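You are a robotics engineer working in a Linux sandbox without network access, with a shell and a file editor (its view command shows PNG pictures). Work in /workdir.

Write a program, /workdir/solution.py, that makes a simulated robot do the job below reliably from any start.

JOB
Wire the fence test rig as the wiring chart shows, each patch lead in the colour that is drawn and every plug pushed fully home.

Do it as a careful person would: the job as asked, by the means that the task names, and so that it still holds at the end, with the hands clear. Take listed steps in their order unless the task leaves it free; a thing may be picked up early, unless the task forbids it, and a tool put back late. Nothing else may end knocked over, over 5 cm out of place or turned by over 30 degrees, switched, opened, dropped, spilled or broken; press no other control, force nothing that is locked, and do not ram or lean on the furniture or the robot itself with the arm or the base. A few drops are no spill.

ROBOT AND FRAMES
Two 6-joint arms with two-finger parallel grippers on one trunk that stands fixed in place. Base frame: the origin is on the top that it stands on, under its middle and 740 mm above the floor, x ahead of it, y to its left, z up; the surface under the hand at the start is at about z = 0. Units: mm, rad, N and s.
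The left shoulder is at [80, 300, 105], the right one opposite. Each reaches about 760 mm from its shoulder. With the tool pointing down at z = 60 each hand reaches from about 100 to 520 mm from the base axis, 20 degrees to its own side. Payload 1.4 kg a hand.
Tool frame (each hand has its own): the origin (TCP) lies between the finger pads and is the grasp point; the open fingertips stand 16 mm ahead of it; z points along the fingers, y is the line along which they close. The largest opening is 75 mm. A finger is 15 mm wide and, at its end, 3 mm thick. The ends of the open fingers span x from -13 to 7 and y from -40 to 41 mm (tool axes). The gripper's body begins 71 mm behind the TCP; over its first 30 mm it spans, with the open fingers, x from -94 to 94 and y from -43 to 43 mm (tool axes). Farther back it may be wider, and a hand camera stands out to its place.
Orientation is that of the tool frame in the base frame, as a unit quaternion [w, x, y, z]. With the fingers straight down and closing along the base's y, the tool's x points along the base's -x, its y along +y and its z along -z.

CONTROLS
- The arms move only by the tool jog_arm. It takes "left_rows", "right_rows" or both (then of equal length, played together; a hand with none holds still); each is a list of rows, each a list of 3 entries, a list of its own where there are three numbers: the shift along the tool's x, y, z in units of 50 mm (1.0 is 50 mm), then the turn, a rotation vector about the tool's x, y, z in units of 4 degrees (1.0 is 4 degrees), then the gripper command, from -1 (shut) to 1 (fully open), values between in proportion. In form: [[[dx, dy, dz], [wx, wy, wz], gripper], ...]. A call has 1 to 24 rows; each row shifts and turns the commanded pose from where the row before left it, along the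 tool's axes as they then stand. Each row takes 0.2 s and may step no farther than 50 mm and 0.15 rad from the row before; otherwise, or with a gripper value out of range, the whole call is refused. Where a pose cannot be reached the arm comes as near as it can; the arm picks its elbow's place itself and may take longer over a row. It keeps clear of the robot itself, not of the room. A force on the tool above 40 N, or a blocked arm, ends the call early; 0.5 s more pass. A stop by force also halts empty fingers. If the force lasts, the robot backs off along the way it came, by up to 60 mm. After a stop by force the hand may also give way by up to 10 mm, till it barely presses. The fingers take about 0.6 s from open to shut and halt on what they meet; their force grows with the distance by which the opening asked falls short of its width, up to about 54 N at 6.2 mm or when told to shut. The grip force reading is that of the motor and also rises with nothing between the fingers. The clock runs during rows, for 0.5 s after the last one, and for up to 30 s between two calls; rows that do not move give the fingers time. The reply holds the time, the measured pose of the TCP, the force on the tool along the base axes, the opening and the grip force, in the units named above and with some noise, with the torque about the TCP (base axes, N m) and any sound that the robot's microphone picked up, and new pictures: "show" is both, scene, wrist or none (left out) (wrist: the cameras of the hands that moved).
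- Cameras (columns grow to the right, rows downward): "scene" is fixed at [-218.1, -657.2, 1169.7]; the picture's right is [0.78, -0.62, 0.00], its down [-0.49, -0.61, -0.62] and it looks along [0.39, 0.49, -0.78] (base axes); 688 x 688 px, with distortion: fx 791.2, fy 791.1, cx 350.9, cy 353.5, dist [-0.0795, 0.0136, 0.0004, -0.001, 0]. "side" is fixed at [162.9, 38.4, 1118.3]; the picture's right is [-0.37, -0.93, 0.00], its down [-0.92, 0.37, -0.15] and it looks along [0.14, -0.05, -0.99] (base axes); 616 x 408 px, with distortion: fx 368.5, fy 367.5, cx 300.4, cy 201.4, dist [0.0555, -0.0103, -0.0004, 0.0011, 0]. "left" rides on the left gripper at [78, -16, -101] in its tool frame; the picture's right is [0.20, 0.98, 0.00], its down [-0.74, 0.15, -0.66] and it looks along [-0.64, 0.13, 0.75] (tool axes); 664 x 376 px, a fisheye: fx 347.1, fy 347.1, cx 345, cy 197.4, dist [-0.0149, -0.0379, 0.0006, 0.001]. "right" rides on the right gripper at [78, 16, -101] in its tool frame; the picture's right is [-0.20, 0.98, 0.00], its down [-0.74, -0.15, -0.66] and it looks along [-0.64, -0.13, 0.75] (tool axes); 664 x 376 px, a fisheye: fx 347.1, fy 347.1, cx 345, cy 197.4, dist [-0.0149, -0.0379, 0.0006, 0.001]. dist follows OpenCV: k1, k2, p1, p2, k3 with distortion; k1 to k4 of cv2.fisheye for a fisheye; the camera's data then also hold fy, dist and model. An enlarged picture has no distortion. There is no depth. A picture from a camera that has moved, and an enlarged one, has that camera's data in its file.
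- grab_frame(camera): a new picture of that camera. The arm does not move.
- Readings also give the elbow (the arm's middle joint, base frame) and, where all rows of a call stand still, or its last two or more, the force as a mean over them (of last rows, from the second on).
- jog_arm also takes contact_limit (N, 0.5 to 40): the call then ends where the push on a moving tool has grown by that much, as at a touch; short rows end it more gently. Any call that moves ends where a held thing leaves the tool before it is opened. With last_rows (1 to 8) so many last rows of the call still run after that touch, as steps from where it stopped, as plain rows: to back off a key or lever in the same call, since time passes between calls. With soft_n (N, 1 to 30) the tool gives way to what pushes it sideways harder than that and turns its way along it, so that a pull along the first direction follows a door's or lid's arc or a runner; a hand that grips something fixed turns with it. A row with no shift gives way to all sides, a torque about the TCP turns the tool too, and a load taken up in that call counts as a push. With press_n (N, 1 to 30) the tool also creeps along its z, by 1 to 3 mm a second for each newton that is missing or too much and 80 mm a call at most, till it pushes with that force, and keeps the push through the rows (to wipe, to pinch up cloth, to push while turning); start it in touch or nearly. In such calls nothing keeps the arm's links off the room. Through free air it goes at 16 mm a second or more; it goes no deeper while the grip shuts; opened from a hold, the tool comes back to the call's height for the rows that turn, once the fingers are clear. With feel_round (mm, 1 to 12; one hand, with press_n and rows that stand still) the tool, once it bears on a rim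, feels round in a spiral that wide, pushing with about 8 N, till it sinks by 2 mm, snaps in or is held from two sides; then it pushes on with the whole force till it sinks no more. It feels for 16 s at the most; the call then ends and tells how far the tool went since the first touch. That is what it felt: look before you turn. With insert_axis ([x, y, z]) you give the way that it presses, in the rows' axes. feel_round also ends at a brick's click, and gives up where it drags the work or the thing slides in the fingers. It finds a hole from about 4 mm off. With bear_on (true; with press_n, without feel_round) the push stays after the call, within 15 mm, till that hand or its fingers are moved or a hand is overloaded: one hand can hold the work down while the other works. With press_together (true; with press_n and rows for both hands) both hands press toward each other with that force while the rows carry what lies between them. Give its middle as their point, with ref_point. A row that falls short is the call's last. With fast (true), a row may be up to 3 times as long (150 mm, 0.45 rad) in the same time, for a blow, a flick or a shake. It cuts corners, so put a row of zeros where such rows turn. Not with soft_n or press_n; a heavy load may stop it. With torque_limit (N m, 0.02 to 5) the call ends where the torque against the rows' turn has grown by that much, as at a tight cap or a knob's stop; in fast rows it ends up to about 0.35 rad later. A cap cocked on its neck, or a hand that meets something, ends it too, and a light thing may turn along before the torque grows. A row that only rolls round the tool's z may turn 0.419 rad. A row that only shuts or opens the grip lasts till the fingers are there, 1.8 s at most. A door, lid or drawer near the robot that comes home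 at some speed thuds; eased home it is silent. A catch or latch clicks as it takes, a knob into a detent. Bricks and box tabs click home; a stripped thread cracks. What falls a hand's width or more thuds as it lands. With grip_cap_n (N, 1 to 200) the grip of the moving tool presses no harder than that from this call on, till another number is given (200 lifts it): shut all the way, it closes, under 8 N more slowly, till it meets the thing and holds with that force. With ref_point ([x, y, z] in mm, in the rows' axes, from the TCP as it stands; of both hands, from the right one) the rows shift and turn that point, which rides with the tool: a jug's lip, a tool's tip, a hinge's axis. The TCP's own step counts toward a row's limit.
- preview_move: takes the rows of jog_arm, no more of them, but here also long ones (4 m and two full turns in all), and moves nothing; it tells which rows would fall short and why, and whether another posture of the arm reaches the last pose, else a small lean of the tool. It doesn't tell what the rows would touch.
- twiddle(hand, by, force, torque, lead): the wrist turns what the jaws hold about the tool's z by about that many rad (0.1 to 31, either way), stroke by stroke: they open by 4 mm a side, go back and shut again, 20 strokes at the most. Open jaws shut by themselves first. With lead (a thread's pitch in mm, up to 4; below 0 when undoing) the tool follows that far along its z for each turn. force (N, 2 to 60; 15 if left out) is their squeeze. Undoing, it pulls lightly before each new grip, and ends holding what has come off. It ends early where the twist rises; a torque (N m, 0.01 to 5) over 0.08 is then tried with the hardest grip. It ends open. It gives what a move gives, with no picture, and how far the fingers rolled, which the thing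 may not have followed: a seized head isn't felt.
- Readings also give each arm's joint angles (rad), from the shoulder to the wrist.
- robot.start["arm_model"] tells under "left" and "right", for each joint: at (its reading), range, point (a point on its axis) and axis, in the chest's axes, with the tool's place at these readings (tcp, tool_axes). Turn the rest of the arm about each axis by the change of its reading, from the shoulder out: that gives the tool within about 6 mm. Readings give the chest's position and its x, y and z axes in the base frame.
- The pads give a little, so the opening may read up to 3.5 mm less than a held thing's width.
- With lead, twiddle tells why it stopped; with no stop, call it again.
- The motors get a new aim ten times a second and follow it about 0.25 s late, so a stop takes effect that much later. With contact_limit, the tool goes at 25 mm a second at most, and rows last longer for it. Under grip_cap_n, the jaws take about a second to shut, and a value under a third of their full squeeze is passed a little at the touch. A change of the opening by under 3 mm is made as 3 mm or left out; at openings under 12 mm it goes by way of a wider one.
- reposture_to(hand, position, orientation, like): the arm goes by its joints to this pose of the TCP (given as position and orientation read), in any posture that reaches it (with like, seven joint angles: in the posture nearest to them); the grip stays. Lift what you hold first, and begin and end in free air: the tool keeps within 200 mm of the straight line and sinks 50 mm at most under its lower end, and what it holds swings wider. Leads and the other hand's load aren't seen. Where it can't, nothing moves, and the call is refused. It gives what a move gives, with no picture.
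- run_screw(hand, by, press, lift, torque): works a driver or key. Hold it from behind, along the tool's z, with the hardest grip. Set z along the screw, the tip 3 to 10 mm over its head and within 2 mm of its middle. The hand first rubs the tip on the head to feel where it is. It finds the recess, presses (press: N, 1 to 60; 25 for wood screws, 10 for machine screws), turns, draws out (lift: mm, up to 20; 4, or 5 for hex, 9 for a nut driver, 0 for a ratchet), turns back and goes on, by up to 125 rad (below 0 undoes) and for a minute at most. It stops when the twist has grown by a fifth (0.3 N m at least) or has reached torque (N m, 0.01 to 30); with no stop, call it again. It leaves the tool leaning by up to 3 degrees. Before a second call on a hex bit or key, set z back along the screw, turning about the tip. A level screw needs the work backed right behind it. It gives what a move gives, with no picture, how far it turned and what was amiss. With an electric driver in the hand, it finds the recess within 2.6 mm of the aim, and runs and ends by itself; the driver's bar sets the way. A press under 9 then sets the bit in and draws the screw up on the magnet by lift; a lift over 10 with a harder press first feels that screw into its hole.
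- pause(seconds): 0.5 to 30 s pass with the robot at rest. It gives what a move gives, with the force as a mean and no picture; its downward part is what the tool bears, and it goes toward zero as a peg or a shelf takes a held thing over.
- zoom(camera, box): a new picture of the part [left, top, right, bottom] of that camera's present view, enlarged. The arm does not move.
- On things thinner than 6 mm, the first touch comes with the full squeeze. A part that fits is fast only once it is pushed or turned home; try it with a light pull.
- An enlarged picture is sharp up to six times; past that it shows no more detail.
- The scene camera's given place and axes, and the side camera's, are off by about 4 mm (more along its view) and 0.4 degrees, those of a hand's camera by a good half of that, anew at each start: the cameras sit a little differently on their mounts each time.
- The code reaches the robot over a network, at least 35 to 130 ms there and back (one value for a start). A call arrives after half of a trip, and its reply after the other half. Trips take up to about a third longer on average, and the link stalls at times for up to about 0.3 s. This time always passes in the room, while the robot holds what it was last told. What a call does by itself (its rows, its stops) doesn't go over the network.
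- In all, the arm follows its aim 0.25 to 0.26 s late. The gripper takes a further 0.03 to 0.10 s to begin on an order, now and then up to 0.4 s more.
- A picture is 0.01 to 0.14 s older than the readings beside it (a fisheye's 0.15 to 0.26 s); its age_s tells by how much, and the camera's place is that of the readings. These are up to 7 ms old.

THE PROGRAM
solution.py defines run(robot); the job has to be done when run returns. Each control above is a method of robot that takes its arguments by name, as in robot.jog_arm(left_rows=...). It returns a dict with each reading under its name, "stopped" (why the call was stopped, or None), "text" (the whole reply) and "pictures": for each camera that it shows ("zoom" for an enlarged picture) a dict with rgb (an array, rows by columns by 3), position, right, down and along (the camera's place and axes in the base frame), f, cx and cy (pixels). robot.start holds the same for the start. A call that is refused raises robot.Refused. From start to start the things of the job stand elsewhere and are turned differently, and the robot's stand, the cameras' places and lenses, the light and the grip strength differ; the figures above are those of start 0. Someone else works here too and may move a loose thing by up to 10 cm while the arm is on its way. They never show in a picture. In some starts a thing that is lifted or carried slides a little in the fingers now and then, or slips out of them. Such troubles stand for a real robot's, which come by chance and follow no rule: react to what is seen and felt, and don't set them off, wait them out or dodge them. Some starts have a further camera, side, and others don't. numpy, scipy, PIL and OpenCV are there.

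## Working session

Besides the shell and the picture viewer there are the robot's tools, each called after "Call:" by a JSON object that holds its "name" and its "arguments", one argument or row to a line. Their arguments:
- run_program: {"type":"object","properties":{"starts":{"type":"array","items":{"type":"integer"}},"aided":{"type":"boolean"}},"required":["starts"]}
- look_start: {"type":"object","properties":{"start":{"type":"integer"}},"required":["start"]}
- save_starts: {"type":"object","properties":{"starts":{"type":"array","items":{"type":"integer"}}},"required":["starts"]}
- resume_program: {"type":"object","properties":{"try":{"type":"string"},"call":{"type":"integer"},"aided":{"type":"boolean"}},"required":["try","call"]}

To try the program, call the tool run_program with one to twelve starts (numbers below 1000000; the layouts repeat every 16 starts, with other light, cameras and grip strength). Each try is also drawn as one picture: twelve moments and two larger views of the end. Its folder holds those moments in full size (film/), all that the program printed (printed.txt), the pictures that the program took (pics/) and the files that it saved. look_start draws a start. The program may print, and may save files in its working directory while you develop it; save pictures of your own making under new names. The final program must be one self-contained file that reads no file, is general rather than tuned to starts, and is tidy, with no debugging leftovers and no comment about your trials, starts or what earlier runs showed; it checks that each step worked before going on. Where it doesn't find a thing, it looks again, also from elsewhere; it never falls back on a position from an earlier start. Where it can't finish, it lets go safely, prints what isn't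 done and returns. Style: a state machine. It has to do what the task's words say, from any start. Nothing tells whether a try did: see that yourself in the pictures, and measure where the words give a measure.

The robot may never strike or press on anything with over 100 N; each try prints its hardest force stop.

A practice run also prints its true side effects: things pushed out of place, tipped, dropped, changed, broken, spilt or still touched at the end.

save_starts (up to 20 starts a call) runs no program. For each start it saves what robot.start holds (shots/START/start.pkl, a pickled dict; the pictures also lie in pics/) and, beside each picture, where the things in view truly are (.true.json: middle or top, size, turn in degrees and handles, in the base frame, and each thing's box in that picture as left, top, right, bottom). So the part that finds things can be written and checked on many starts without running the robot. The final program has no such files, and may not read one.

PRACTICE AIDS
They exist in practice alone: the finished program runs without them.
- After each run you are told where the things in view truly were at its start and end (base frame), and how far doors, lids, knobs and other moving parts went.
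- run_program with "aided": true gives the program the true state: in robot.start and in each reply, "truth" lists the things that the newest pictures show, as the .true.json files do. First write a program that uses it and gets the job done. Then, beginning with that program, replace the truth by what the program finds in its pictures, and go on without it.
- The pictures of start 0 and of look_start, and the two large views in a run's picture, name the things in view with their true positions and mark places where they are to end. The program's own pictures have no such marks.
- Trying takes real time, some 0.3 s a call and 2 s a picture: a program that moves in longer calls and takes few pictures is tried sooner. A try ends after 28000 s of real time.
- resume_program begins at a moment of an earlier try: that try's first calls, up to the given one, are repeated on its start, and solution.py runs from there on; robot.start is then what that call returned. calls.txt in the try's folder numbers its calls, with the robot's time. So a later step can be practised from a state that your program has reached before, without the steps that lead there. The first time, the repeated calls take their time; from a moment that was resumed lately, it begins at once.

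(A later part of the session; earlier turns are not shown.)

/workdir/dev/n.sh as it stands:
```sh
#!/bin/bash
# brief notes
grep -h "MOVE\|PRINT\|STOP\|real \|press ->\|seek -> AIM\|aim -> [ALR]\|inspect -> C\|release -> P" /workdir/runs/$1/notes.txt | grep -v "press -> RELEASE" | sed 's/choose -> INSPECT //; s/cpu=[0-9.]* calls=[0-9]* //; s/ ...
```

```bash
cd /workdir; cat src/m7_plan.py
```

```text
# ---------------------------------------------------------------- poses and ways for a hand with a plug

PLUGGING_TILT = math.radians(40.)  # of the fingers, so that the hand stays clear of the boxes
HANGING_TILT, HANGING_HEIGHT = math.radians(100.), 460.  # of a hand from which a whole lead hangs
PICK_OPENING, DROP_OPENING, HOVER = 27., 40., 27.
SEATED = 15.  # depth of the pin in a socket
LONGEST_SPAN = 262.  # between a lead's plugs; beyond it one drags the other


@dataclasses.dataclass(frozen=True)
class Grip:
    """How a lying plug is taken: the fingers lean toward its pin or, if backward, toward its cable."""
    hand: str
    tilt: float = PLUGGING_TILT
    backward: bool = False

    def heading(self, plug):
        return plug.heading + math.pi * self.backward

    def pose(self, plug, lift=0.8):
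        """Tool pose round the plug, with the fingertips that far above its underside."""
        rot = tool_axes(self.heading(plug), self.tilt)
        position = plug.position - level(self.heading(plug)) * (3. + 8. * self.tilt / PLUGGING_TILT)
        position[2] += lift - REST_HEIGHT - (rot @ FINGERTIP)[2]
        return position, rot


GRIPS = [Grip(hand, tilt, backward) for backward in (False, True) for tilt in (PLUGGING_TILT, 0.35, 0.) for hand in HANDS]


@dataclasses.dataclass
class Move:
    """Takes one end of a lead to a socket, or to a spot on the bench.

    With a flight, the whole lead is hoisted by that end and laid down again as `landing`.
    With a piece, it is that piece of its cable that is drawn to the spot.
    """
    lead: Lead
    end: int
    grip: Grip
    socket: str = None
    spot: Plug = None
    flight: list = None
    landing: Lead = None
    piece: Plug = None

    @property
    def plug(self):
        return self.lead.ends[self.end]


def holding_pose(held, position, heading):
    """Tool pose that holds a plug level, with its middle at a position."""
    pin = held.axes[:, 0]
    up = unit(np.cross(pin, [0., 1., 0.]))
    up *= -np.sign(up[2])
    rot = turn(UP * heading) @ np.array([pin, np.cross(up, pin), up])
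    return position - rot @ held.position, rot


def plugging_pose(held, rig, hole, offset):
    """Tool pose with the held pin's tip at an offset (rig axes) from a hole."""
    return holding_pose(held, hole + rig.axes @ (np.array(offset, float) - [PIN_END, 0., 0.]), rig.heading)


def unfolding(grip, lead, end, top, swing):
    """Places of the hand as it opens a lead's U like a book and then draws it up over the point `top`."""
    start, flat = grip.pose(lead.ends[end])[0], np.array([1., 1., 0.])
    outline = lead.outline
    fold = (outline[np.linalg.norm(outline - start, axis=1).argmax()] - start) * flat * swing
    return [start + 22 * UP, start + 0.16 * fold + 85 * UP, start + 0.45 * fold + 165 * UP,
            0.8 * (start + 0.72 * fold) * flat + 0.2 * top * flat + 240 * UP,
            0.4 * (start + 0.9 * fold) * flat + 0.6 * top * flat + 340 * UP,
            top * flat + 410 * UP, top * flat + HANGING_HEIGHT * UP]


def flight(cell, grip, places, heading):
    """Joint positions, one a row, through these places from the bench upward; None if there is no room.

    The hand starts with that heading; as it rises it turns away from its shoulder and tips the plug up.
    """
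    shoulder, path = cell.calibration.chains[grip.hand].points[0], []
    q = cell.reach(grip.hand, places[0], tool_axes(heading, grip.tilt), 14., 0.)
    for place in eased(places, 30.) if q is not None else []:
        outward = math.atan2(place[1] - shoulder[1], place[0] - shoulder[0])
        rot = tool_axes(heading + np.interp(place[2], (60., 300.), (0., wrap(outward - heading))),
                        np.interp(place[2], (40., 380.), (grip.tilt, HANGING_TILT)))
        q = cell.follow(grip.hand, q, place, rot, min(15., place[2] / 8 - 2.))
        if q is None:
            return None
        path.append(q)
    return path or None


def eased(places, pace):
    """Points along a line through these places, with the steps growing to that pace and shrinking again."""
    lengths = np.r_[0., np.cumsum(np.linalg.norm(np.diff(places, axis=0), axis=1))]
    shares = np.linspace(0., 1., math.ceil(1.7 * lengths[-1] / pace) + 4)
    shares = shares - 0.8 * np.sin(2 * math.pi * shares) / (2 * math.pi)
    return np.stack([np.interp(shares * lengths[-1], lengths, column) for column in np.transpose(places)], 1)


def arch(rig, wire):
    """Roughly where the cable of a finished wire will lie."""
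    left, right = SOCKETS[wire[0]][0], SOCKETS[wire[1]][0]
    angles = np.linspace(0., math.pi, 41)
    across = (left + right) / 2 - (right - left) / 2 * np.cos(angles)
    depth = np.interp(right - left, (79., 147., 222.), (188., 170., 142.))
    return rig.to_base(np.stack([-depth * np.abs(np.sin(angles)) ** 0.6, -across, 0 * across], 1))


# ---------------------------------------------------------------- choosing the next move

def cramp(gap):
    """The cost of laying a lead that close to something, counted in moves."""
    return (np.maximum(55. - gap, 0.) / 22.) ** 3


class Planner:
    """Chooses the next move, so that no cable is ever laid over a loose lead or lifted by one.

    A lead is wired only when it lies on top, near its sockets, and nothing else lies where its cable
    will sweep. Leads that are in the way are first hoisted and laid aside, the topmost first.
    """
    PATIENCE = 7  # leads laid aside in a row before the rules are waived

    def __init__(self, cell, bench):
        self.cell, self.bench = cell, bench
        self.setbacks, self.laid, self.graspable = [], [], {}

    @property
    def rig(self):
        return self.cell.calibration.rig

    def troubles(self, plug):
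        """How often an attempt on the plug that lies here has failed."""
        return sum(np.linalg.norm(place - plug.position) < 18 for place in self.setbacks)

    @property
    def finished(self):
        return [wire for wire in CHART if set(wire[:2]) <= set(self.cell.filled)]

    def snag(self, points):
        """The cost of a plug that comes to lie at these points, if that is on or under a finished wire."""
        cables = np.vstack([arch(self.rig, wire) for wire in self.finished] + [np.full(3, 1e4)])
        return 3. * np.exp(-(cKDTree(cables[:, :2]).query(points[..., :2])[0] / 30.) ** 2)

    def hemming(self, wire):
        """The cost of the open wires that will have finished ones before both their sockets, once this one is done."""
        done, cost = self.finished + [wire], 0.
        for other in [other for other in CHART if other not in done]:
            before = [{each for each in done if SOCKETS[each[0]][0] < SOCKETS[name][0] < SOCKETS[each[1]][0]}
                      for name in other[:2]]
            cost += 0.8 if before[0] & before[1] else 4. * all(before)
        return cost

    def assign(self, leads):
        """The wire for each lead: the one it has begun, else the least way from where it lies."""
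        wires = {}
        for colour in COLOURS:
            free = [wire for wire in CHART if wire[2] == colour and not set(wire) & set(self.cell.filled)]
            fresh = [lead for lead in leads if lead.colour == colour and len(lead.loose) == 2]
            wires.update(zip(fresh, min(itertools.permutations(free, len(fresh)), key=lambda order: sum(
                abs(self.rig.along(end.position) - SOCKETS[name][0]) ** 1.3
                for lead, wire in zip(fresh, order) for end, name in zip(lead.ends, wire)))))
        for lead in leads:
            if len(lead.loose) == 1:
                wires[lead] = next(wire for wire in CHART if lead.ends[1 - lead.loose[0]] in wire)
        return wires

    def hindrance(self, plug):
        """The cost of what lies across a plug or where the fingers have to go, and of earlier failures."""
        sides = [self.bench.clutter(plug.around(np.arange(-22, 19, 2), (side * 14, side * 16))) for side in (-1, 1)]
        top = plug.around(np.arange(-12, 11, 1), (-1.5, 0, 1.5))
        across = max(self.bench.value(colour, top).reshape(-1, 3).mean(1).max()
                     for colour in COLOURS if colour != plug.colour)
        return (2. * np.clip(2 * across - 0.7, 0, 1) + 0.5 * min(side.max() for side in sides) ** 2
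                + 0.5 * sum(side.mean() for side in sides) + 0.7 * self.troubles(plug))

    def covers(self, lead, leads):
        """Where other cables lie over this lead: {that lead, or None for a wired one: points}."""
        found, newest = {}, any(np.linalg.norm(lead.outline - place, axis=1).min() < 12 for place in self.laid)
        if lead.path is not None:
            points = np.linspace(lead.path[:-1], lead.path[1:], 5, endpoint=False).reshape(-1, 2)
            own = self.bench.value(lead.colour, points)
            for colour in COLOURS:
                hidden = points[self.bench.value(colour, points) > np.maximum(own + 0.15, 0.5)]
                for other in [other for other in leads if other.colour == colour and other is not lead]:
                    tree = cKDTree(other.outline[:, :2])
                    if colour == lead.colour:
                        found[other] = points[tree.query(points)[0] < 3.]
                    else:
                        near = tree.query(hidden)[0] < 9.
                        found[other], hidden = hidden[near], hidden[~near]
                if len(hidden) > 1 and not newest and any(SOCKETS[name][1] == colour for name in self.cell.filled):
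                    found[None] = hidden
        return {other: points for other, points in found.items() if len(points)}

    # -------- what the hands can do

    def can_grasp(self, grip, plug):
        key = (grip, len(self.cell.filled), *np.round(np.r_[plug.position, 100 * plug.heading]))
        if key not in self.graspable:
            position, rot = grip.pose(plug)
            self.graspable[key] = all(self.cell.reach(grip.hand, position + UP * rise, rot, PICK_OPENING, 3.) is not None
                                      for rise in (0., HOVER))
        return self.graspable[key]

    def plugging(self, lead, end, socket):
        """The move that takes this end straight to a socket, or None."""
        plug, hole = lead.ends[end], self.rig.socket(socket)
        for grip in map(Grip, HANDS if plug.position[1] + hole[1] > 0 else HANDS[::-1]):
            held = plug.into(*grip.pose(plug))
            if self.can_grasp(grip, plug) and all(
                    self.cell.reach(grip.hand, *plugging_pose(held, self.rig, hole, (depth, 0, 0)), 14., 1.) is not None
                    for depth in (-12., SEATED)):
                return Move(lead, end, grip, socket)
        return None

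    def aftermath(self, lead, end, wire):
        """The lead with that end plugged in, its other plug turned by the cable; None if it lies unfit for that."""
        way, rig, socket = 2 * end - 1, self.rig, wire[end]
        plug, other = lead.ends[end], lead.ends[1 - end]
        outward = way * (SOCKETS[socket][0] - rig.along(plug.position))
        depths = [-rig.to_rig(each.position)[0] for each in (plug, other)]
        if (outward < -35 or way * (rig.along(plug.position) - rig.along(other.position)) < 12
                or way * (SOCKETS[socket][0] - rig.along(other.at(-RELIEF_END))) < 22
                or np.linalg.norm(end_point(rig, socket) - end_point(rig, other)) > LONGEST_SPAN
                or max(abs(wrap(each.heading - rig.heading)) for each in lead.ends) > 1.2):
            return None
        shove = np.clip(0.4 * (depths[0] - 50) - 0.22 * outward, 0., min(47., max(depths[1] - 45., 0.)))
        position = other.position + rig.axes @ [0.85 * shove, way * shove, 0.]
        heading = rig.heading + way * np.clip(0.005 * outward + 0.006 * (depths[0] - 45), 0., 1.2)
        if rig.to_rig(position)[0] > -75 and any(abs(SOCKETS[name][0] - rig.along(position)) < 50 for name in self.cell.filled):
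            return None
        return Lead(lead.colour, [socket, Plug(lead.colour, position, turn(UP * heading))][::-way])

    def first_plugging(self, lead, end, wire):
        """The move that begins a wire with that end, if the other end can follow; or None."""
        after = self.aftermath(lead, end, wire)
        self.cell.filled.append(wire[end])
        second = after and self.plugging(after, 1 - end, wire[1 - end])
        self.cell.filled.pop()
        return second and self.plugging(lead, end, wire[end])

    def spots(self, along, heading):
        """Places on the bench for a single plug, the clear ones near that distance along the rig first."""
        spots = []
        for depth, shift in itertools.product(range(55, 220, 12), range(-72, 73, 12)):
            spot = Plug('', self.rig.to_base([-depth, -along - shift, REST_HEIGHT]), turn(UP * heading))
            near = self.bench.clutter(spot.around(np.arange(-24, 31, 2), np.arange(-14, 15, 2))).mean()
            wide = self.bench.clutter(spot.around(np.arange(-45, 41, 3), np.arange(-27, 28, 3))).mean()
            before = min([99.] + [abs(along + shift - SOCKETS[name][0]) for name in self.cell.filled])
            spots.append((300 * near + 100 * wide + 0.15 * abs(shift) + 0.05 * abs(depth - 110)
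                          + 30 * (before < 30 and depth < 110) + 20 * self.troubles(spot), spot))
        costs = [cost for cost, _ in spots] + 13 * self.snag(np.array([spot.position for _, spot in spots]))
        return [spots[k][1] for k in np.argsort(costs)]

    def shifting(self, lead, end, socket):
        """The move that lays a begun lead's loose plug before its socket, turned as the cable wants; or None."""
        grips = [grip for grip in GRIPS if self.can_grasp(grip, lead.ends[end])]
        heading = self.rig.heading + 0.0035 * (SOCKETS[lead.ends[1 - end]][0] - SOCKETS[socket][0])
        for spot in self.spots(SOCKETS[socket][0], heading)[:60] if grips else []:
            for grip in grips:
                if self.can_grasp(grip, spot) and self.plugging(Lead(lead.colour, [spot]), 0, socket):
                    return Move(lead, end, grip, spot=spot)
        return None

    def tugging(self, lead, end):
        """The move that draws a plug that cannot be gripped back by its cable, or None."""
        plug, path = lead.ends[end], np.zeros((0, 2)) if lead.path is None else lead.path
        path = path[::-1] if len(path) and np.linalg.norm(path[0] - end_point(self.rig, plug)[:2]) > 15 else path
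        for grip, k in itertools.product(GRIPS, range(7, min(30, len(path) - 1), 2)):
            ahead = path[k - 1] - path[k + 1]
            piece = Plug(lead.colour, np.r_[path[k], REST_HEIGHT], turn(UP * math.atan2(ahead[1], ahead[0])))
            spot = Plug(lead.colour, piece.at(-35.) - 30 * self.rig.axes[:, 0], piece.axes)
            if (self.bench.clutter(piece.around(np.arange(-14, 11, 2), (-13, -10, -7, 7, 10, 13))).max() < 0.5
                    and not self.troubles(piece) and self.can_grasp(grip, piece) and self.can_grasp(grip, spot)):
                return Move(lead, end, grip, spot=spot, piece=piece)
        return None

    def hoists(self, lead, covers):
        """Ways to hoist a lead, the best first: (end, grip, flight up, place at the top)."""
        pinned = np.vstack(list(covers.values())).mean(0) if covers else None

        def cost(choice):
            end, grip = choice
            plug = lead.ends[end]
            near = 0. if pinned is None else -np.linalg.norm(plug.position[:2] - pinned) / 300
            return self.hindrance(plug) + near + 3 * (grip.tilt < PLUGGING_TILT) + 6 * grip.backward

        for end, grip in sorted(itertools.product(lead.loose, GRIPS), key=cost):
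            top = self.clear_of_boxes(lead.ends[1 - end].at(-40.) if pinned is None else np.r_[pinned, 0.])
            for swing in (1., 0.6, 0.2) if self.can_grasp(grip, lead.ends[end]) else ():
                places = unfolding(grip, lead, end, top * swing + (1 - swing) * self.clear_of_boxes(lead.ends[1 - end].position), swing)
                up = flight(self.cell, grip, places, grip.heading(lead.ends[end]))
                if up:
                    yield end, grip, up, places[-1]
                    break

    def clear_of_boxes(self, point, depth=110., beside=-110.):
        """The point, drawn back to that distance from the rig unless it lies beside the row of boxes."""
        if min(self.rig.along(point), SOCKETS['METER EARTH'][0] - self.rig.along(point)) < beside:
            return point
        return point - self.rig.axes[:, 0] * max(0., self.rig.to_rig(point)[0] + depth)

    def relaying(self, lead, hoist, landing):
        """The move that hoists a lead in that way and lays it down as `landing`, or None."""
        (end, grip, up, top), spot = hoist, landing.ends[hoist[0]]
        if not (self.can_grasp(grip, spot) and all(
                any(self.can_grasp(Grip(hand), plug) for hand in HANDS) for plug in landing.ends)):
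            return None
        for swing in (1., 0.6, 0.2):
            places = unfolding(grip, landing, end, landing.ends[1 - end].at(20.), swing)
            down = flight(self.cell, grip, places, grip.heading(spot))
            if down:
                corners = [self.clear_of_boxes(place, 110., -1e4) for place in (top, places[-1])]
                across = self.carrying(grip, up[-1], [top] + corners + [places[-1]])
                return across and Move(lead, end, grip, spot=spot, flight=up + across + down[::-1], landing=landing)
        return None

    def carrying(self, grip, q, places):
        """Joint positions that carry a hanging lead through these places, or None."""
        shoulder, path = self.cell.calibration.chains[grip.hand].points[0], []
        for place in eased(places, 36.):
            rot = tool_axes(math.atan2(place[1] - shoulder[1], place[0] - shoulder[0]), HANGING_TILT)
            q = self.cell.follow(grip.hand, q, place, rot, 15.)
            if q is None:
                return None
            path.append(q)
        return path

    # -------- where a whole lead can be laid

    def sites(self, depths, alongs, headings):
        """Sites for a resting lead, with their outlines and the cost of fixed things and wired cables nearby."""
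        grid = box_corners(depths, alongs, headings)
        middles, headings = self.rig.to_base(grid * [-1, -1, 0]), grid[:, 2] + self.rig.heading
        outlines = middles[:, None] + LOOP @ Rotation.from_rotvec(headings[:, None] * UP).inv().as_matrix()
        local, plugs = self.rig.to_rig(outlines)[..., :2], LOOP[:, 0] > -30
        gaps = [np.minimum(local - BENCH[0], BENCH[1] - local).min(-1) - 25 * plugs,
                outlines[..., 0] - (Bench.FAR - Bench.SHAPE[0]) + 15.]
        gaps += [np.linalg.norm(np.maximum(np.maximum(low[:2] - local, local - high[:2]), 0), axis=-1) - 15 * plugs
                 for low, high in obstacles(self.cell.filled)]
        gaps += [np.linalg.norm(outlines[..., :2] - foot[:2], axis=-1) - 25 - 70 * plugs
                 for foot in [0 * UP] + [chain.points[0] for chain in self.cell.calibration.chains.values()]]
        costs = cramp(np.min(gaps, axis=(0, 2))) + 0.25 * grid[:, 2] ** 2
        costs += 0.7 * self.snag(outlines[:, [1, -2]]).sum(1)
        return middles, headings, outlines, costs

    def laying_aside(self, lead, wires, covers, reserved):
        """The move that lays a lead out of everything's way and outside the reserved shape, or None."""
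        middles, headings, outlines, costs = self.sites(
            np.arange(-170., 331., 20.), np.arange(-180., 861., 20.), (-1.35, -0.9, -0.45, 0., 0.45, 0.9, 1.35))
        costs += cramp(beyond(outlines, reserved).min(1) + 5.)
        for other, wire in wires.items():
            if other is not lead:
                costs += cramp(cKDTree(other.outline[:, :2]).query(outlines[..., :2])[0].min(1))
                costs += np.clip(2. - beyond(outlines, arch(self.rig, wire)).min(1) / 30., 0., 1.)
        aside = np.linalg.norm(middles - self.berth(wires[lead]), axis=1)
        costs += np.clip(aside / 100. - 0.6, 0., 0.8) + aside / 1500.
        costs += 4. * (np.linalg.norm(middles - lead.ends[0].position / 2 - lead.ends[1].position / 2, axis=1) < 40)
        hoists = list(itertools.islice(self.hoists(lead, covers), 3))
        if not hoists:
            return self.tugging(lead, 0) or self.tugging(lead, 1)
        for index in np.argsort(costs)[:400]:
            for hoist in hoists if costs[index] < 9. else []:
                move = self.relaying(lead, hoist, resting(lead.colour, middles[index], headings[index]))
                if move:
                    return move
        return None

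    def berth(self, wire):
        """The best place for the plugs of a lead that is to be that wire."""
        return self.rig.to_base([-145., -(SOCKETS[wire[0]][0] + SOCKETS[wire[1]][0]) / 2, 0.])

    # -------- the choice

    def sweep(self, lead, end, wire):
        """Points round all that a lead's cable passes over as it is wired, that end first."""
        bulge = SOCKETS[wire[end]][0] + 32 * (2 * end - 1)
        return np.vstack([arch(self.rig, wire), lead.outline, self.rig.to_base([[-80, -bulge, 0], [-170, -bulge, 0]])])

    def in_way(self, lead, end, wire, landed, others):
        """Which of the other leads lie where this one will land or sweep, or under its finished cable."""
        points = np.vstack([other.outline for other in others] + [np.zeros((0, 3))])
        owners = [other for other in others for _ in other.outline]
        under, near = beyond(points, arch(self.rig, wire)), beyond(points, lead.outline)
        if len(lead.loose) == 1:
            return {owners[k] for k in np.flatnonzero(under < 4)}
        swept = (beyond(points, self.sweep(lead, end, wire)) < 8) & ((under < 45) | (near > 12))
        return {owners[k] for k in np.flatnonzero((under < 18) | swept | landed & (near < 30))}

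    def layouts(self, lead, wire):
        """Places near its sockets to which a lead could be moved: [(cost, how it would lie)]."""
        berth = self.berth(wire)
        middles, headings, _, costs = self.sites(
            np.arange(86., 255., 24.), self.rig.along(berth) + np.arange(-125., 126., 25.), (-0.4, 0., 0.4))
        costs += 0.3 + 0.2 * len(self.laid) + np.linalg.norm(middles - berth, axis=1) / 250.
        return [(costs[k], resting(lead.colour, middles[k], headings[k])) for k in np.flatnonzero(costs < costs.min() + 3.5)]

    def plans(self, wires, covers):
        """Ways to finish one more wire, the cheapest first: (lead, wire, how it lies by then, first end, leads to move)."""
        fresh = [lead for lead in wires if len(lead.loose) == 2]
        options = [(0., lead, wire, lead) for lead, wire in wires.items() if lead not in fresh]
        for lead in fresh:
            options += [(cost, lead, wires[lead], layout) for cost, layout in self.layouts(lead, wires[lead])]
            options += [(0.3 * (wire != wires[lead]), lead, wire, lead) for wire in CHART if None not in covers[lead]
                        and wire[2] == lead.colour and not set(wire) & set(self.cell.filled)]
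        plans = []
        for (cost, lead, wire, layout), end in itertools.product(options, (0, 1)):
            after = self.aftermath(layout, end, wire) if lead in fresh else None
            if after is not None:
                last = after.ends[1 - end]
                cost += self.hemming(wire) + self.snag(np.array([last.position, last.at(18.)])).max()
                cost += np.linalg.norm(end_point(self.rig, wire[end]) - end_point(self.rig, last)) / 2000
            elif lead.loose != [end]:
                continue
            movers = self.in_way(layout, end, wire, layout is not lead, [each for each in fresh if each is not lead])
            for _ in fresh:
                movers |= {top for each in movers | {lead} for top in covers[each] if top in fresh}
            if layout is not lead:
                plans.append((cost + len(movers | {lead}), lead, wire, layout, end, movers | {lead}))
            elif lead not in movers:
                cost += self.hindrance(lead.ends[end]) + (0.5 * self.hindrance(lead.ends[1 - end]) if lead in fresh else -20.)
                plans.append((cost + len(movers), lead, wire, layout, end, movers))
        return [plan[1:] for plan in sorted(plans, key=lambda plan: plan[0])]

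    def wiring(self, lead, end, wire):
        """The move that wires this end of a lead as it lies, or makes a begun lead's last plug fit for it."""
        if len(lead.loose) == 2:
            return self.first_plugging(lead, end, wire)
        socket = next(name for name in wire[:2] if name not in self.cell.filled)
        if self.troubles(lead.ends[end]) > 2:
            return self.tugging(lead, end) or self.shifting(lead, end, socket)
        return self.plugging(lead, end, socket) or self.shifting(lead, end, socket) or self.tugging(lead, end)

    def choose(self, leads):
        """The best next move, or None."""
        wires, self.graspable = self.assign(leads), {}
        covers = {lead: self.covers(lead, leads) for lead in leads}
        plans, hoists, stuck = self.plans(wires, covers), {}, set()
        for lead, wire, layout, end, movers in plans if len(self.laid) < self.PATIENCE else []:
            wiring = None if movers & stuck else self.wiring(layout, end, wire)
            if wiring and not movers:
                return wiring
            if wiring and movers == {lead}:
                if lead not in hoists:
                    hoists[lead] = list(itertools.islice(self.hoists(lead, covers[lead]), 3))
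                for move in filter(None, (self.relaying(lead, hoist, layout) for hoist in hoists[lead])):
                    return move
                if any(self.can_grasp(grip, layout.ends[k]) for k, grip, _, _ in hoists[lead]):
                    continue
            if wiring:
                mover = min(movers, key=lambda each: (sum(map(len, covers[each].values())), each is lead))
                move = self.laying_aside(mover, wires, covers[mover], self.sweep(layout, end, wire))
                if move:
                    return move
                stuck.add(mover)
        forced = (self.wiring(lead, end, wires[lead]) for lead in sorted(leads, key=lambda each: (len(each.loose), len(covers[each])))
                  for end in lead.loose)
        return next(filter(None, forced), None)
```

```bash
cd /workdir; for s in 9 10 12; do echo == $s; bash dev/n.sh 020_start$s | cut -c1-130 | grep -v "MOVE.*-> [A-Z]* *[A-Z+-]* *$"; grep -h "^\[[0-9]*\] check\|reseat" runs/020_start$s/notes.txt; done; ls runs/020_start0 | grep -v jpg
```

```text
== 9
[74] t=164 MOVE 1: left red end 0 u=47 hd=-2 -> None RELAY u=-165 d=190 hd=-1 tilt 0.7 False
[95] t=230 MOVE 2: left black end 1 u=215 hd=-4 -> None RELAY u=-115 d=-150 hd=-1 tilt 0.7 False
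[209] t=544 MOVE 7: left black end 1 u=-115 hd=3 -> None RELAY u=95 d=158 hd=-1 tilt 0.7 False
[229] t=611 MOVE 8: right green end 1 u=732 hd=24 -> None RELAY u=805 d=150 hd=-1 tilt 0.7 False
[250] t=696 MOVE 9: right red end 0 u=577 hd=24 -> None RELAY u=277 d=199 hd=-26 tilt 0.7 False
[283] seek -> AIM t=848 tip [-11.9   0.2   2.6]
[322] t=977 MOVE 12: left black end 1 u=95 hd=8 -> None RELAY u=482 d=134 hd=-1 tilt 0.7 False
[392] t=1240 MOVE 15: right green end 1 u=805 hd=0 -> None RELAY u=736 d=182 hd=-1 tilt 0.3 False
[411] t=1302 MOVE 16: right green end 1 u=741 hd=7 -> None RELAY u=736 d=182 hd=-1 tilt 0.3 False
[428] t=1359 MOVE 17: right green end 0 u=683 hd=9 -> None RELAY u=686 d=182 hd=-1 tilt 0.0 False
[450] inspect -> CHOOSE t=1439 
[450] t=1439 MOVE 19: right green end 1 u=728 hd=-9 -> None RELAY u=736 d=182 hd=-1 tilt 0.3 False
[515] t=1630 MOVE 22: left red end 0 u=272 hd=-16 -> None RELAY u=337 d=199 hd=-26 tilt 0.7 False
[535] t=1692 MOVE 23: left black end 1 u=5 hd=-8 -> None RELAY u=120 d=182 hd=-1 tilt 0.3 False
[570] press -> AIM t=1787 
[574] aim -> AIM t=1792 tip [-12.   -0.9  -5.1]
[613] t=1886 MOVE 26: left red end 0 u=-174 hd=20 -> None RELAY u=13 d=148 hd=-24 tilt 0.7 False
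[726] PRINT The rig is wired as the chart shows.
[726] real 4478 s
[725] check -> RESEAT t=2161 cpu=1.6 calls=3 
[725] reseat -> CHOOSE t=2161 cpu=0.0 calls=0 
== 10
[122] t=295 MOVE 3: left black end 0 u=96 hd=5 -> None RELAY u=-165 d=170 hd=-0 tilt 0.7 False
[187] t=476 MOVE 6: left black end 0 u=-113 hd=27 -> None RELAY u=236 d=216 hd=23 tilt 0.7 False
[255] t=697 MOVE 9: left red end 0 u=484 hd=-7 -> None RELAY u=337 d=199 hd=-26 tilt 0.7 False
[278] t=779 MOVE 10: right yellow end 0 u=504 hd=12 -> None RELAY u=586 d=134 hd=-0 tilt 0.7 False
[439] t=1313 MOVE 17: left red end 0 u=39 hd=-13 -> None RELAY u=-165 d=-110 hd=-0 tilt 0.7 False
[462] t=1390 MOVE 18: left black end 1 u=-112 hd=8 -> None RELAY u=93 d=168 hd=-23 tilt 0.3 False
[533] t=1587 MOVE 21: left red end 0 u=-173 hd=2 -> None RELAY u=13 d=148 hd=-23 tilt 0.7 False
[566] aim -> AIM t=1679 tip [-15.   23.3  -6.3]
[570] aim -> AIM t=1686 tip [-10.6 -13.8   2.8]
[574] aim -> AIM t=1692 tip [ -9.3 -12.4   4.5]
[578] aim -> AIM t=1698 tip [-7.9 -9.3  2.1]
[620] PRINT The rig is wired as the chart shows.
[620] real 4031 s
[619] check -> RESEAT t=1788 cpu=1.6 calls=4 
[619] reseat -> CHOOSE t=1788 cpu=0.0 calls=0 
== 12
[69] t=140 MOVE 1: right yellow end 1 u=434 hd=3 -> None RELAY u=825 d=150 hd=-2 tilt 0.3 False
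[228] t=577 MOVE 8: left red end 0 u=254 hd=-18 -> None RELAY u=-165 d=150 hd=-3 tilt 0.7 False
[310] t=912 MOVE 11: right yellow end 1 u=830 hd=-3 -> None RELAY u=735 d=172 hd=20 tilt 0.7 False
[367] seek -> AIM t=1154 tip [-11.4   1.2  -5.9]
[384] t=1194 MOVE 14: left red end 1 u=110 hd=-35 -> None RELAY u=-115 d=-130 hd=-3 tilt 0.7 False
[405] t=1268 MOVE 15: left red end 0 u=-111 hd=173 -> None RELAY u=-36 d=270 hd=49 tilt 0.3 True
[410] inspect -> CHOOSE t=1298 
[410] t=1298 MOVE 16: left red end 1 u=-118 hd=6 -> None RELAY u=-115 d=-170 hd=-3 tilt 0.7 False
[492] t=1556 MOVE 17: left red end 0 u=-151 hd=-1 -> None RELAY u=152 d=216 hd=20 tilt 0.7 False
[511] t=1624 MOVE 18: right red end 1 u=192 hd=19 -> None RELAY u=273 d=76 hd=20 tilt 0.7 False
[578] t=1801 MOVE 21: left black end 0 u=12 hd=56 -> None RELAY u=97 d=196 hd=-25 tilt 0.7 False
[653] t=2001 MOVE 24: left red end 0 u=-166 hd=-5 -> None RELAY u=13 d=148 hd=-25 tilt 0.7 False
[720] PRINT The rig is wired as the chart shows.
[720] real 4448 s
[719] check -> RESEAT t=2156 cpu=1.4 calls=4 
[719] reseat -> CHOOSE t=2156 cpu=0.0 calls=0 
calls.txt
film
film.png
pics
printed.txt
solution.py
```

```bash
cd /workdir; cat src/m2_rig.py | sed -n 1,200p
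```

```text
# ---------------------------------------------------------------- the rig

SOCKET_HEIGHT, DISC_RADIUS = 35., 8.9
SOCKETS = {  # name: (distance along the row from its left end, colour of the disc)
    'SOLAR +': (0., 'red'), 'SOLAR -': (34., 'black'),
    'BATTERY +': (110., 'red'), 'BATTERY -': (144., 'black'),
    'PV +': (222., 'red'), 'PV -': (256., 'black'), 'BAT +': (290., 'red'), 'BAT -': (324., 'black'),
    'OUT +': (358., 'red'), 'OUT -': (392., 'black'),
    'ENERGISER -': (471., 'black'), 'ENERGISER +': (505., 'red'),
    'ENERGISER EARTH': (539., 'green'), 'ENERGISER FENCE': (573., 'yellow'),
    'METER FENCE': (650., 'yellow'), 'METER EARTH': (684., 'green')}
CHART = [  # the wiring chart: left socket, right socket, colour of the lead
    ('SOLAR +', 'PV +', 'red'), ('SOLAR -', 'PV -', 'black'),
    ('BATTERY +', 'BAT +', 'red'), ('BATTERY -', 'BAT -', 'black'),
    ('OUT +', 'ENERGISER +', 'red'), ('OUT -', 'ENERGISER -', 'black'),
    ('ENERGISER EARTH', 'METER EARTH', 'green'), ('ENERGISER FENCE', 'METER FENCE', 'yellow')]
BOXES = np.array([  # rig frame (x into the fronts, y to the left, z up): low corner, high corner
    [[0, -59, 0], [75, 25, 74]], [[0, -171, 0], [75, -83, 98]], [[0, -419, 0], [75, -195, 84]],
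    [[0, -601, 0], [75, -443, 110]], [[0, -709, 0], [75, -625, 94]],
    [[40, -72, 60], [75, 38, 215]],  # the solar panel
    [[95, -720, 0], [200, 40, 500]]], float)  # the chart's board
BENCH = np.array([[-510., -915.], [280., 250.]])  # the part of the bench's top that is safe to use, likewise


class Rig:
    """Pose of the row of boxes: the origin lies on the bench under its leftmost socket."""

    def __init__(self, x, y, heading):
        self.origin, self.heading = np.array([x, y, 0.]), heading
        self.axes = turn(UP * heading)

    def to_base(self, points):
        return np.asarray(points, float) @ self.axes.T + self.origin

    def to_rig(self, points):
        return (np.asarray(points, float) - self.origin) @ self.axes

    def socket(self, name):
        return self.to_base([0., -SOCKETS[name][0], SOCKET_HEIGHT])

    def along(self, point):
        """How far to the right of the leftmost socket a point lies."""
        return -self.to_rig(point)[..., 1]


def obstacles(filled):
    """The boxes and the plugs in those sockets, as low and high corners in the rig's frame."""
    plugs = [[[-38., -SOCKETS[name][0] - 7.5, SOCKET_HEIGHT - 7.5], [0., -SOCKETS[name][0] + 7.5, SOCKET_HEIGHT + 7.5]]
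             for name in filled]
    return np.concatenate([BOXES, np.reshape(plugs, (-1, 2, 3))])


def colour_maps(rgb):
    """How red, green and yellow each pixel is: above 1 for the full colour, about 0 for grey."""
    r, g, b = np.moveaxis(rgb, -1, 0)
    total = r + g + b + 30.
    return {'red': (r - np.maximum(g, b) - 2 * np.maximum(g - b, 0)) / total / 0.2,
            'green': (g - np.maximum(r, b)) / total / 0.09,
            'yellow': (np.minimum(r, g) - b) / total / 0.2}


def controller_discs(origin, rays):
    """Where the controller's three evenly spaced red discs must lie to be seen along these rays."""
    points = rays * np.abs(np.linalg.svd((rays * [[1], [-2], [1]]).T)[2][-1])[:, None]
    return origin + points * (SOCKETS['OUT +'][0] - SOCKETS['PV +'][0]) / np.linalg.norm(points[2] - points[0])


def find_controller(view):
    """The controller's three red discs, known by their blue surround and level row: [(name, pixel)]."""
    red, discs = colour_maps(view.rgb)['red'], []
    blue = (view.rgb[..., 2] - view.rgb[..., 0]) / (view.rgb.sum(-1) + 30.) > 0.12
    _, _, stats, middles = cv2.connectedComponentsWithStats((red > 0.35).astype(np.uint8))
    around = np.array([[math.cos(a), math.sin(a)] for a in np.linspace(0, 2 * math.pi, 16, endpoint=False)])
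    for (_, _, width, height, area), middle in zip(stats[1:], middles[1:]):
        if (area > max(15, 0.45 * width * height) and max(width, height) < 2.5 * min(width, height)
                and sample(blue.astype(np.float32), middle + around * [width, height] * 0.8).mean() > 0.7):
            discs.append(middle)
    for pixels in itertools.combinations(sorted(discs, key=lambda pixel: -pixel[0]), 3):
        a, b, c = controller_discs(view.origin, view.local_rays(pixels) @ view.axes.T)
        if np.linalg.norm((a + c) / 2 - b) < 3 and abs(b[2] - SOCKET_HEIGHT) < 110 and unit(a - c)[1] > 0.85:
            return list(zip(('PV +', 'BAT +', 'OUT +'), pixels))
    return []


def face_pixels(view, rig, flat):
    """Pixels of points (y, z of the rig) on the boxes' fronts."""
    return view.pixels(rig.to_base(np.concatenate([np.zeros(flat.shape[:-1] + (1,)), flat], -1)))


def locate_disc(view, rig, name, reach):
    """Pixel of an empty socket's middle, within reach of where it is expected, by its symmetry; or None."""
    middle, step = np.array([-SOCKETS[name][0], SOCKET_HEIGHT]), 0.25
    line = np.arange(-reach - 14, reach + 14.01, step)
    patch = blur(sample(view.rgb, face_pixels(view, rig, middle + np.stack(np.meshgrid(line, line), -1))), 1.5)
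    angles = np.linspace(0, 2 * math.pi, 24, endpoint=False)
    polar = np.arange(0.8, 11.7, 0.7)[:, None, None] * np.stack([np.cos(angles), np.sin(angles)], 1)

    def rings(shifts):
        return sample(patch, (shifts[..., None, None, :] + polar - line[0]) / step)

    def roundness(values):
        values = values - values.mean((-3, -2), keepdims=True)
        return (values.mean(-2) ** 2).mean((-2, -1)) / ((values ** 2).mean((-3, -2, -1)) + 2.)

    grid = np.arange(-reach, reach + 0.01, 1.)
    shifts = np.stack(np.meshgrid(grid, grid), -1).reshape(-1, 2)
    shift = shifts[roundness(rings(shifts)).argmax()]
    for _ in range(4):
        values = rings(shift + np.array([[0, 0], [step, 0], [-step, 0], [0, step], [0, -step]]))
        odd = values - np.roll(values, 12, 2)
        odd = (odd - odd.mean(1, keepdims=True)).reshape(5, -1)
        slope = np.stack([odd[1] - odd[2], odd[3] - odd[4]], 1) / (2 * step)
        shift = shift - np.clip(np.linalg.solve(slope.T @ slope + np.eye(2), slope.T @ odd[0]), -0.7, 0.7)
    values = rings(shift)
    tints = {colour: tint.mean() for colour, tint in colour_maps(values[5:9]).items()}
    seen = max(tints, key=tints.get) if max(tints.values()) > 0.3 else 'black'
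    if roundness(values) < 0.72 or seen != SOCKETS[name][1]:
        return None
    return face_pixels(view, rig, middle + shift)


def measure_sockets(view, rig, reach, filled=()):
    """The empty sockets that show whole and large enough: [(name, pixel)]."""
    found, hidden = [], view.hidden_by_hand().astype(np.float32)
    for name in SOCKETS:
        ray = rig.socket(name) - view.origin
        grain = np.linalg.norm(ray) / view.focal[0] / max(unit(ray) @ rig.axes[:, 0], 0.01)
        outline = view.pixels(rig.socket(name) + box_corners((0,), (-9, 0, 9), (-9, 0, 9)) @ rig.axes.T)
        if name not in filled and grain < 2.2 and sample(hidden, outline, 1.).max() == 0:
            found.append((name, locate_disc(view, rig, name, reach)))
    return [(name, pixel) for name, pixel in found if pixel is not None]


def rim_points(view, rig, name, shift, reach, hidden):
    """Edge points between a socket's disc and its white outline, on spokes from the presumed middle.

    Returns each spoke's direction (y, z of the rig) and how far outside the nominal radius the edge lies.
    """
    angles = np.linspace(0, 2 * math.pi, 60, endpoint=False)
    spokes = np.stack([np.cos(angles), np.sin(angles)], 1)
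    middle = np.array([-SOCKETS[name][0], SOCKET_HEIGHT]) + shift
    grain = np.linalg.norm(rig.socket(name) - view.origin) / view.focal[0]
    step = max(0.06, grain / 3)
    radii = np.arange(-reach - 3 * step, reach + 3.01 * step, step)
    flat = middle + spokes[:, None] * (DISC_RADIUS + radii)[None, :, None]
    pixels = view.pixels(rig.to_base(np.concatenate([np.zeros(flat.shape[:2] + (1,)), flat], -1)))
    white = sample(view.rgb.min(-1), pixels)
    free = sample(hidden.astype(np.float32), pixels, 1.).max(1) == 0
    slope = cv2.GaussianBlur(np.gradient(white, axis=1), (5, 1), 1.)
    best = slope[:, 2:-2].argmax(1) + 2
    rows = np.arange(len(best))
    before, peak, after = slope[rows, best - 1], slope[rows, best], slope[rows, best + 1]
    offset = radii[best] + step * 0.5 * (before - after) / np.minimum(before - 2 * peak + after, -1e-6)
    good = free & (peak >= before) & (peak >= after) & (peak * max(grain, 0.2) / step > 4.)
    return spokes[good], offset[good]


def fit_rim(spokes, offsets, tolerance, free_radius):
    """Robust shift of a circle (and change of its radius) from edge offsets; also the inlier mask."""
    design = np.c_[spokes, np.ones(len(spokes))]
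    damping = np.diag([1e-3, 1e-3, 1e-3 if free_radius else 30.])
    picks = np.random.default_rng(0).integers(len(spokes), size=(80, 3))
    trials = np.linalg.solve(design[picks].transpose(0, 2, 1) @ design[picks] + damping,
                             design[picks].transpose(0, 2, 1) @ offsets[picks][..., None])[..., 0]
    solution = trials[(np.abs(trials @ design.T - offsets) < tolerance).sum(1).argmax()]
    for _ in range(3):
        inliers = np.abs(design @ solution - offsets) < tolerance
        solution = np.linalg.solve(design[inliers].T @ design[inliers] + damping, design[inliers].T @ offsets[inliers])
    return solution, inliers


def find_fingertip(views, side):
    """An open finger's outer corner, dark in all these views: its tool-frame place and camera ray; or None."""
    step, corner = 0.2, FINGERTIP + [0., side * (views[0].opening / 2 + 1.9), 0.]
    out, ahead = np.meshgrid(np.arange(-16, 16, step), np.arange(-26, 12, step))
    plane = corner + np.stack([0 * out, side * out, ahead], -1)
    patches = [np.log(sample(view.rgb.max(-1), view.pixels(view.tcp + plane @ view.tool.T)) + 20.) for view in views]
    patch = blur(np.percentile(patches, 65, axis=0).astype(np.float32), 1.2)
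    outline = np.array([(0.19 * back, -back, 1., 0.19) for back in np.linspace(1., 13., 16)]
                       + [(across, -0.2, 0., 1.) for across in np.linspace(-1.7, -0.6, 8)])
    shifts = box_corners(np.arange(-9, 9, step), np.arange(-10, 10, step))[:, None]
    outside, inside = [sample(patch, (shifts + outline[:, :2] + way * outline[:, 2:] + [16, 26]) / step)
                       for way in (0.4, -0.4)]
    contrast = np.tanh((outside - inside) / 0.6).mean(1)
    if contrast.max() < 0.15:
        return None
    view, shift = views[0], shifts[contrast.argmax(), 0]
    return corner, unit(view.tcp + view.tool @ (corner + [0., side * shift[0], shift[1]]) - view.origin) @ view.axes


class Calibration:
    """Estimates the errors of the arms' kinematics, the cameras' mounts and the rig's pose.

    Per arm: 6 joint zeros, 3 sags, the camera's shift and turn in the tool frame, the hand's length.
    Last come the rig's x, y and heading.
    """
    ARM = 16
    SPREAD = np.array(([0.035] * 6 + [0.004] * 3 + [2.2] * 3 + [0.003] * 3 + [4.]) * 2 + [100., 100., 0.03])
```

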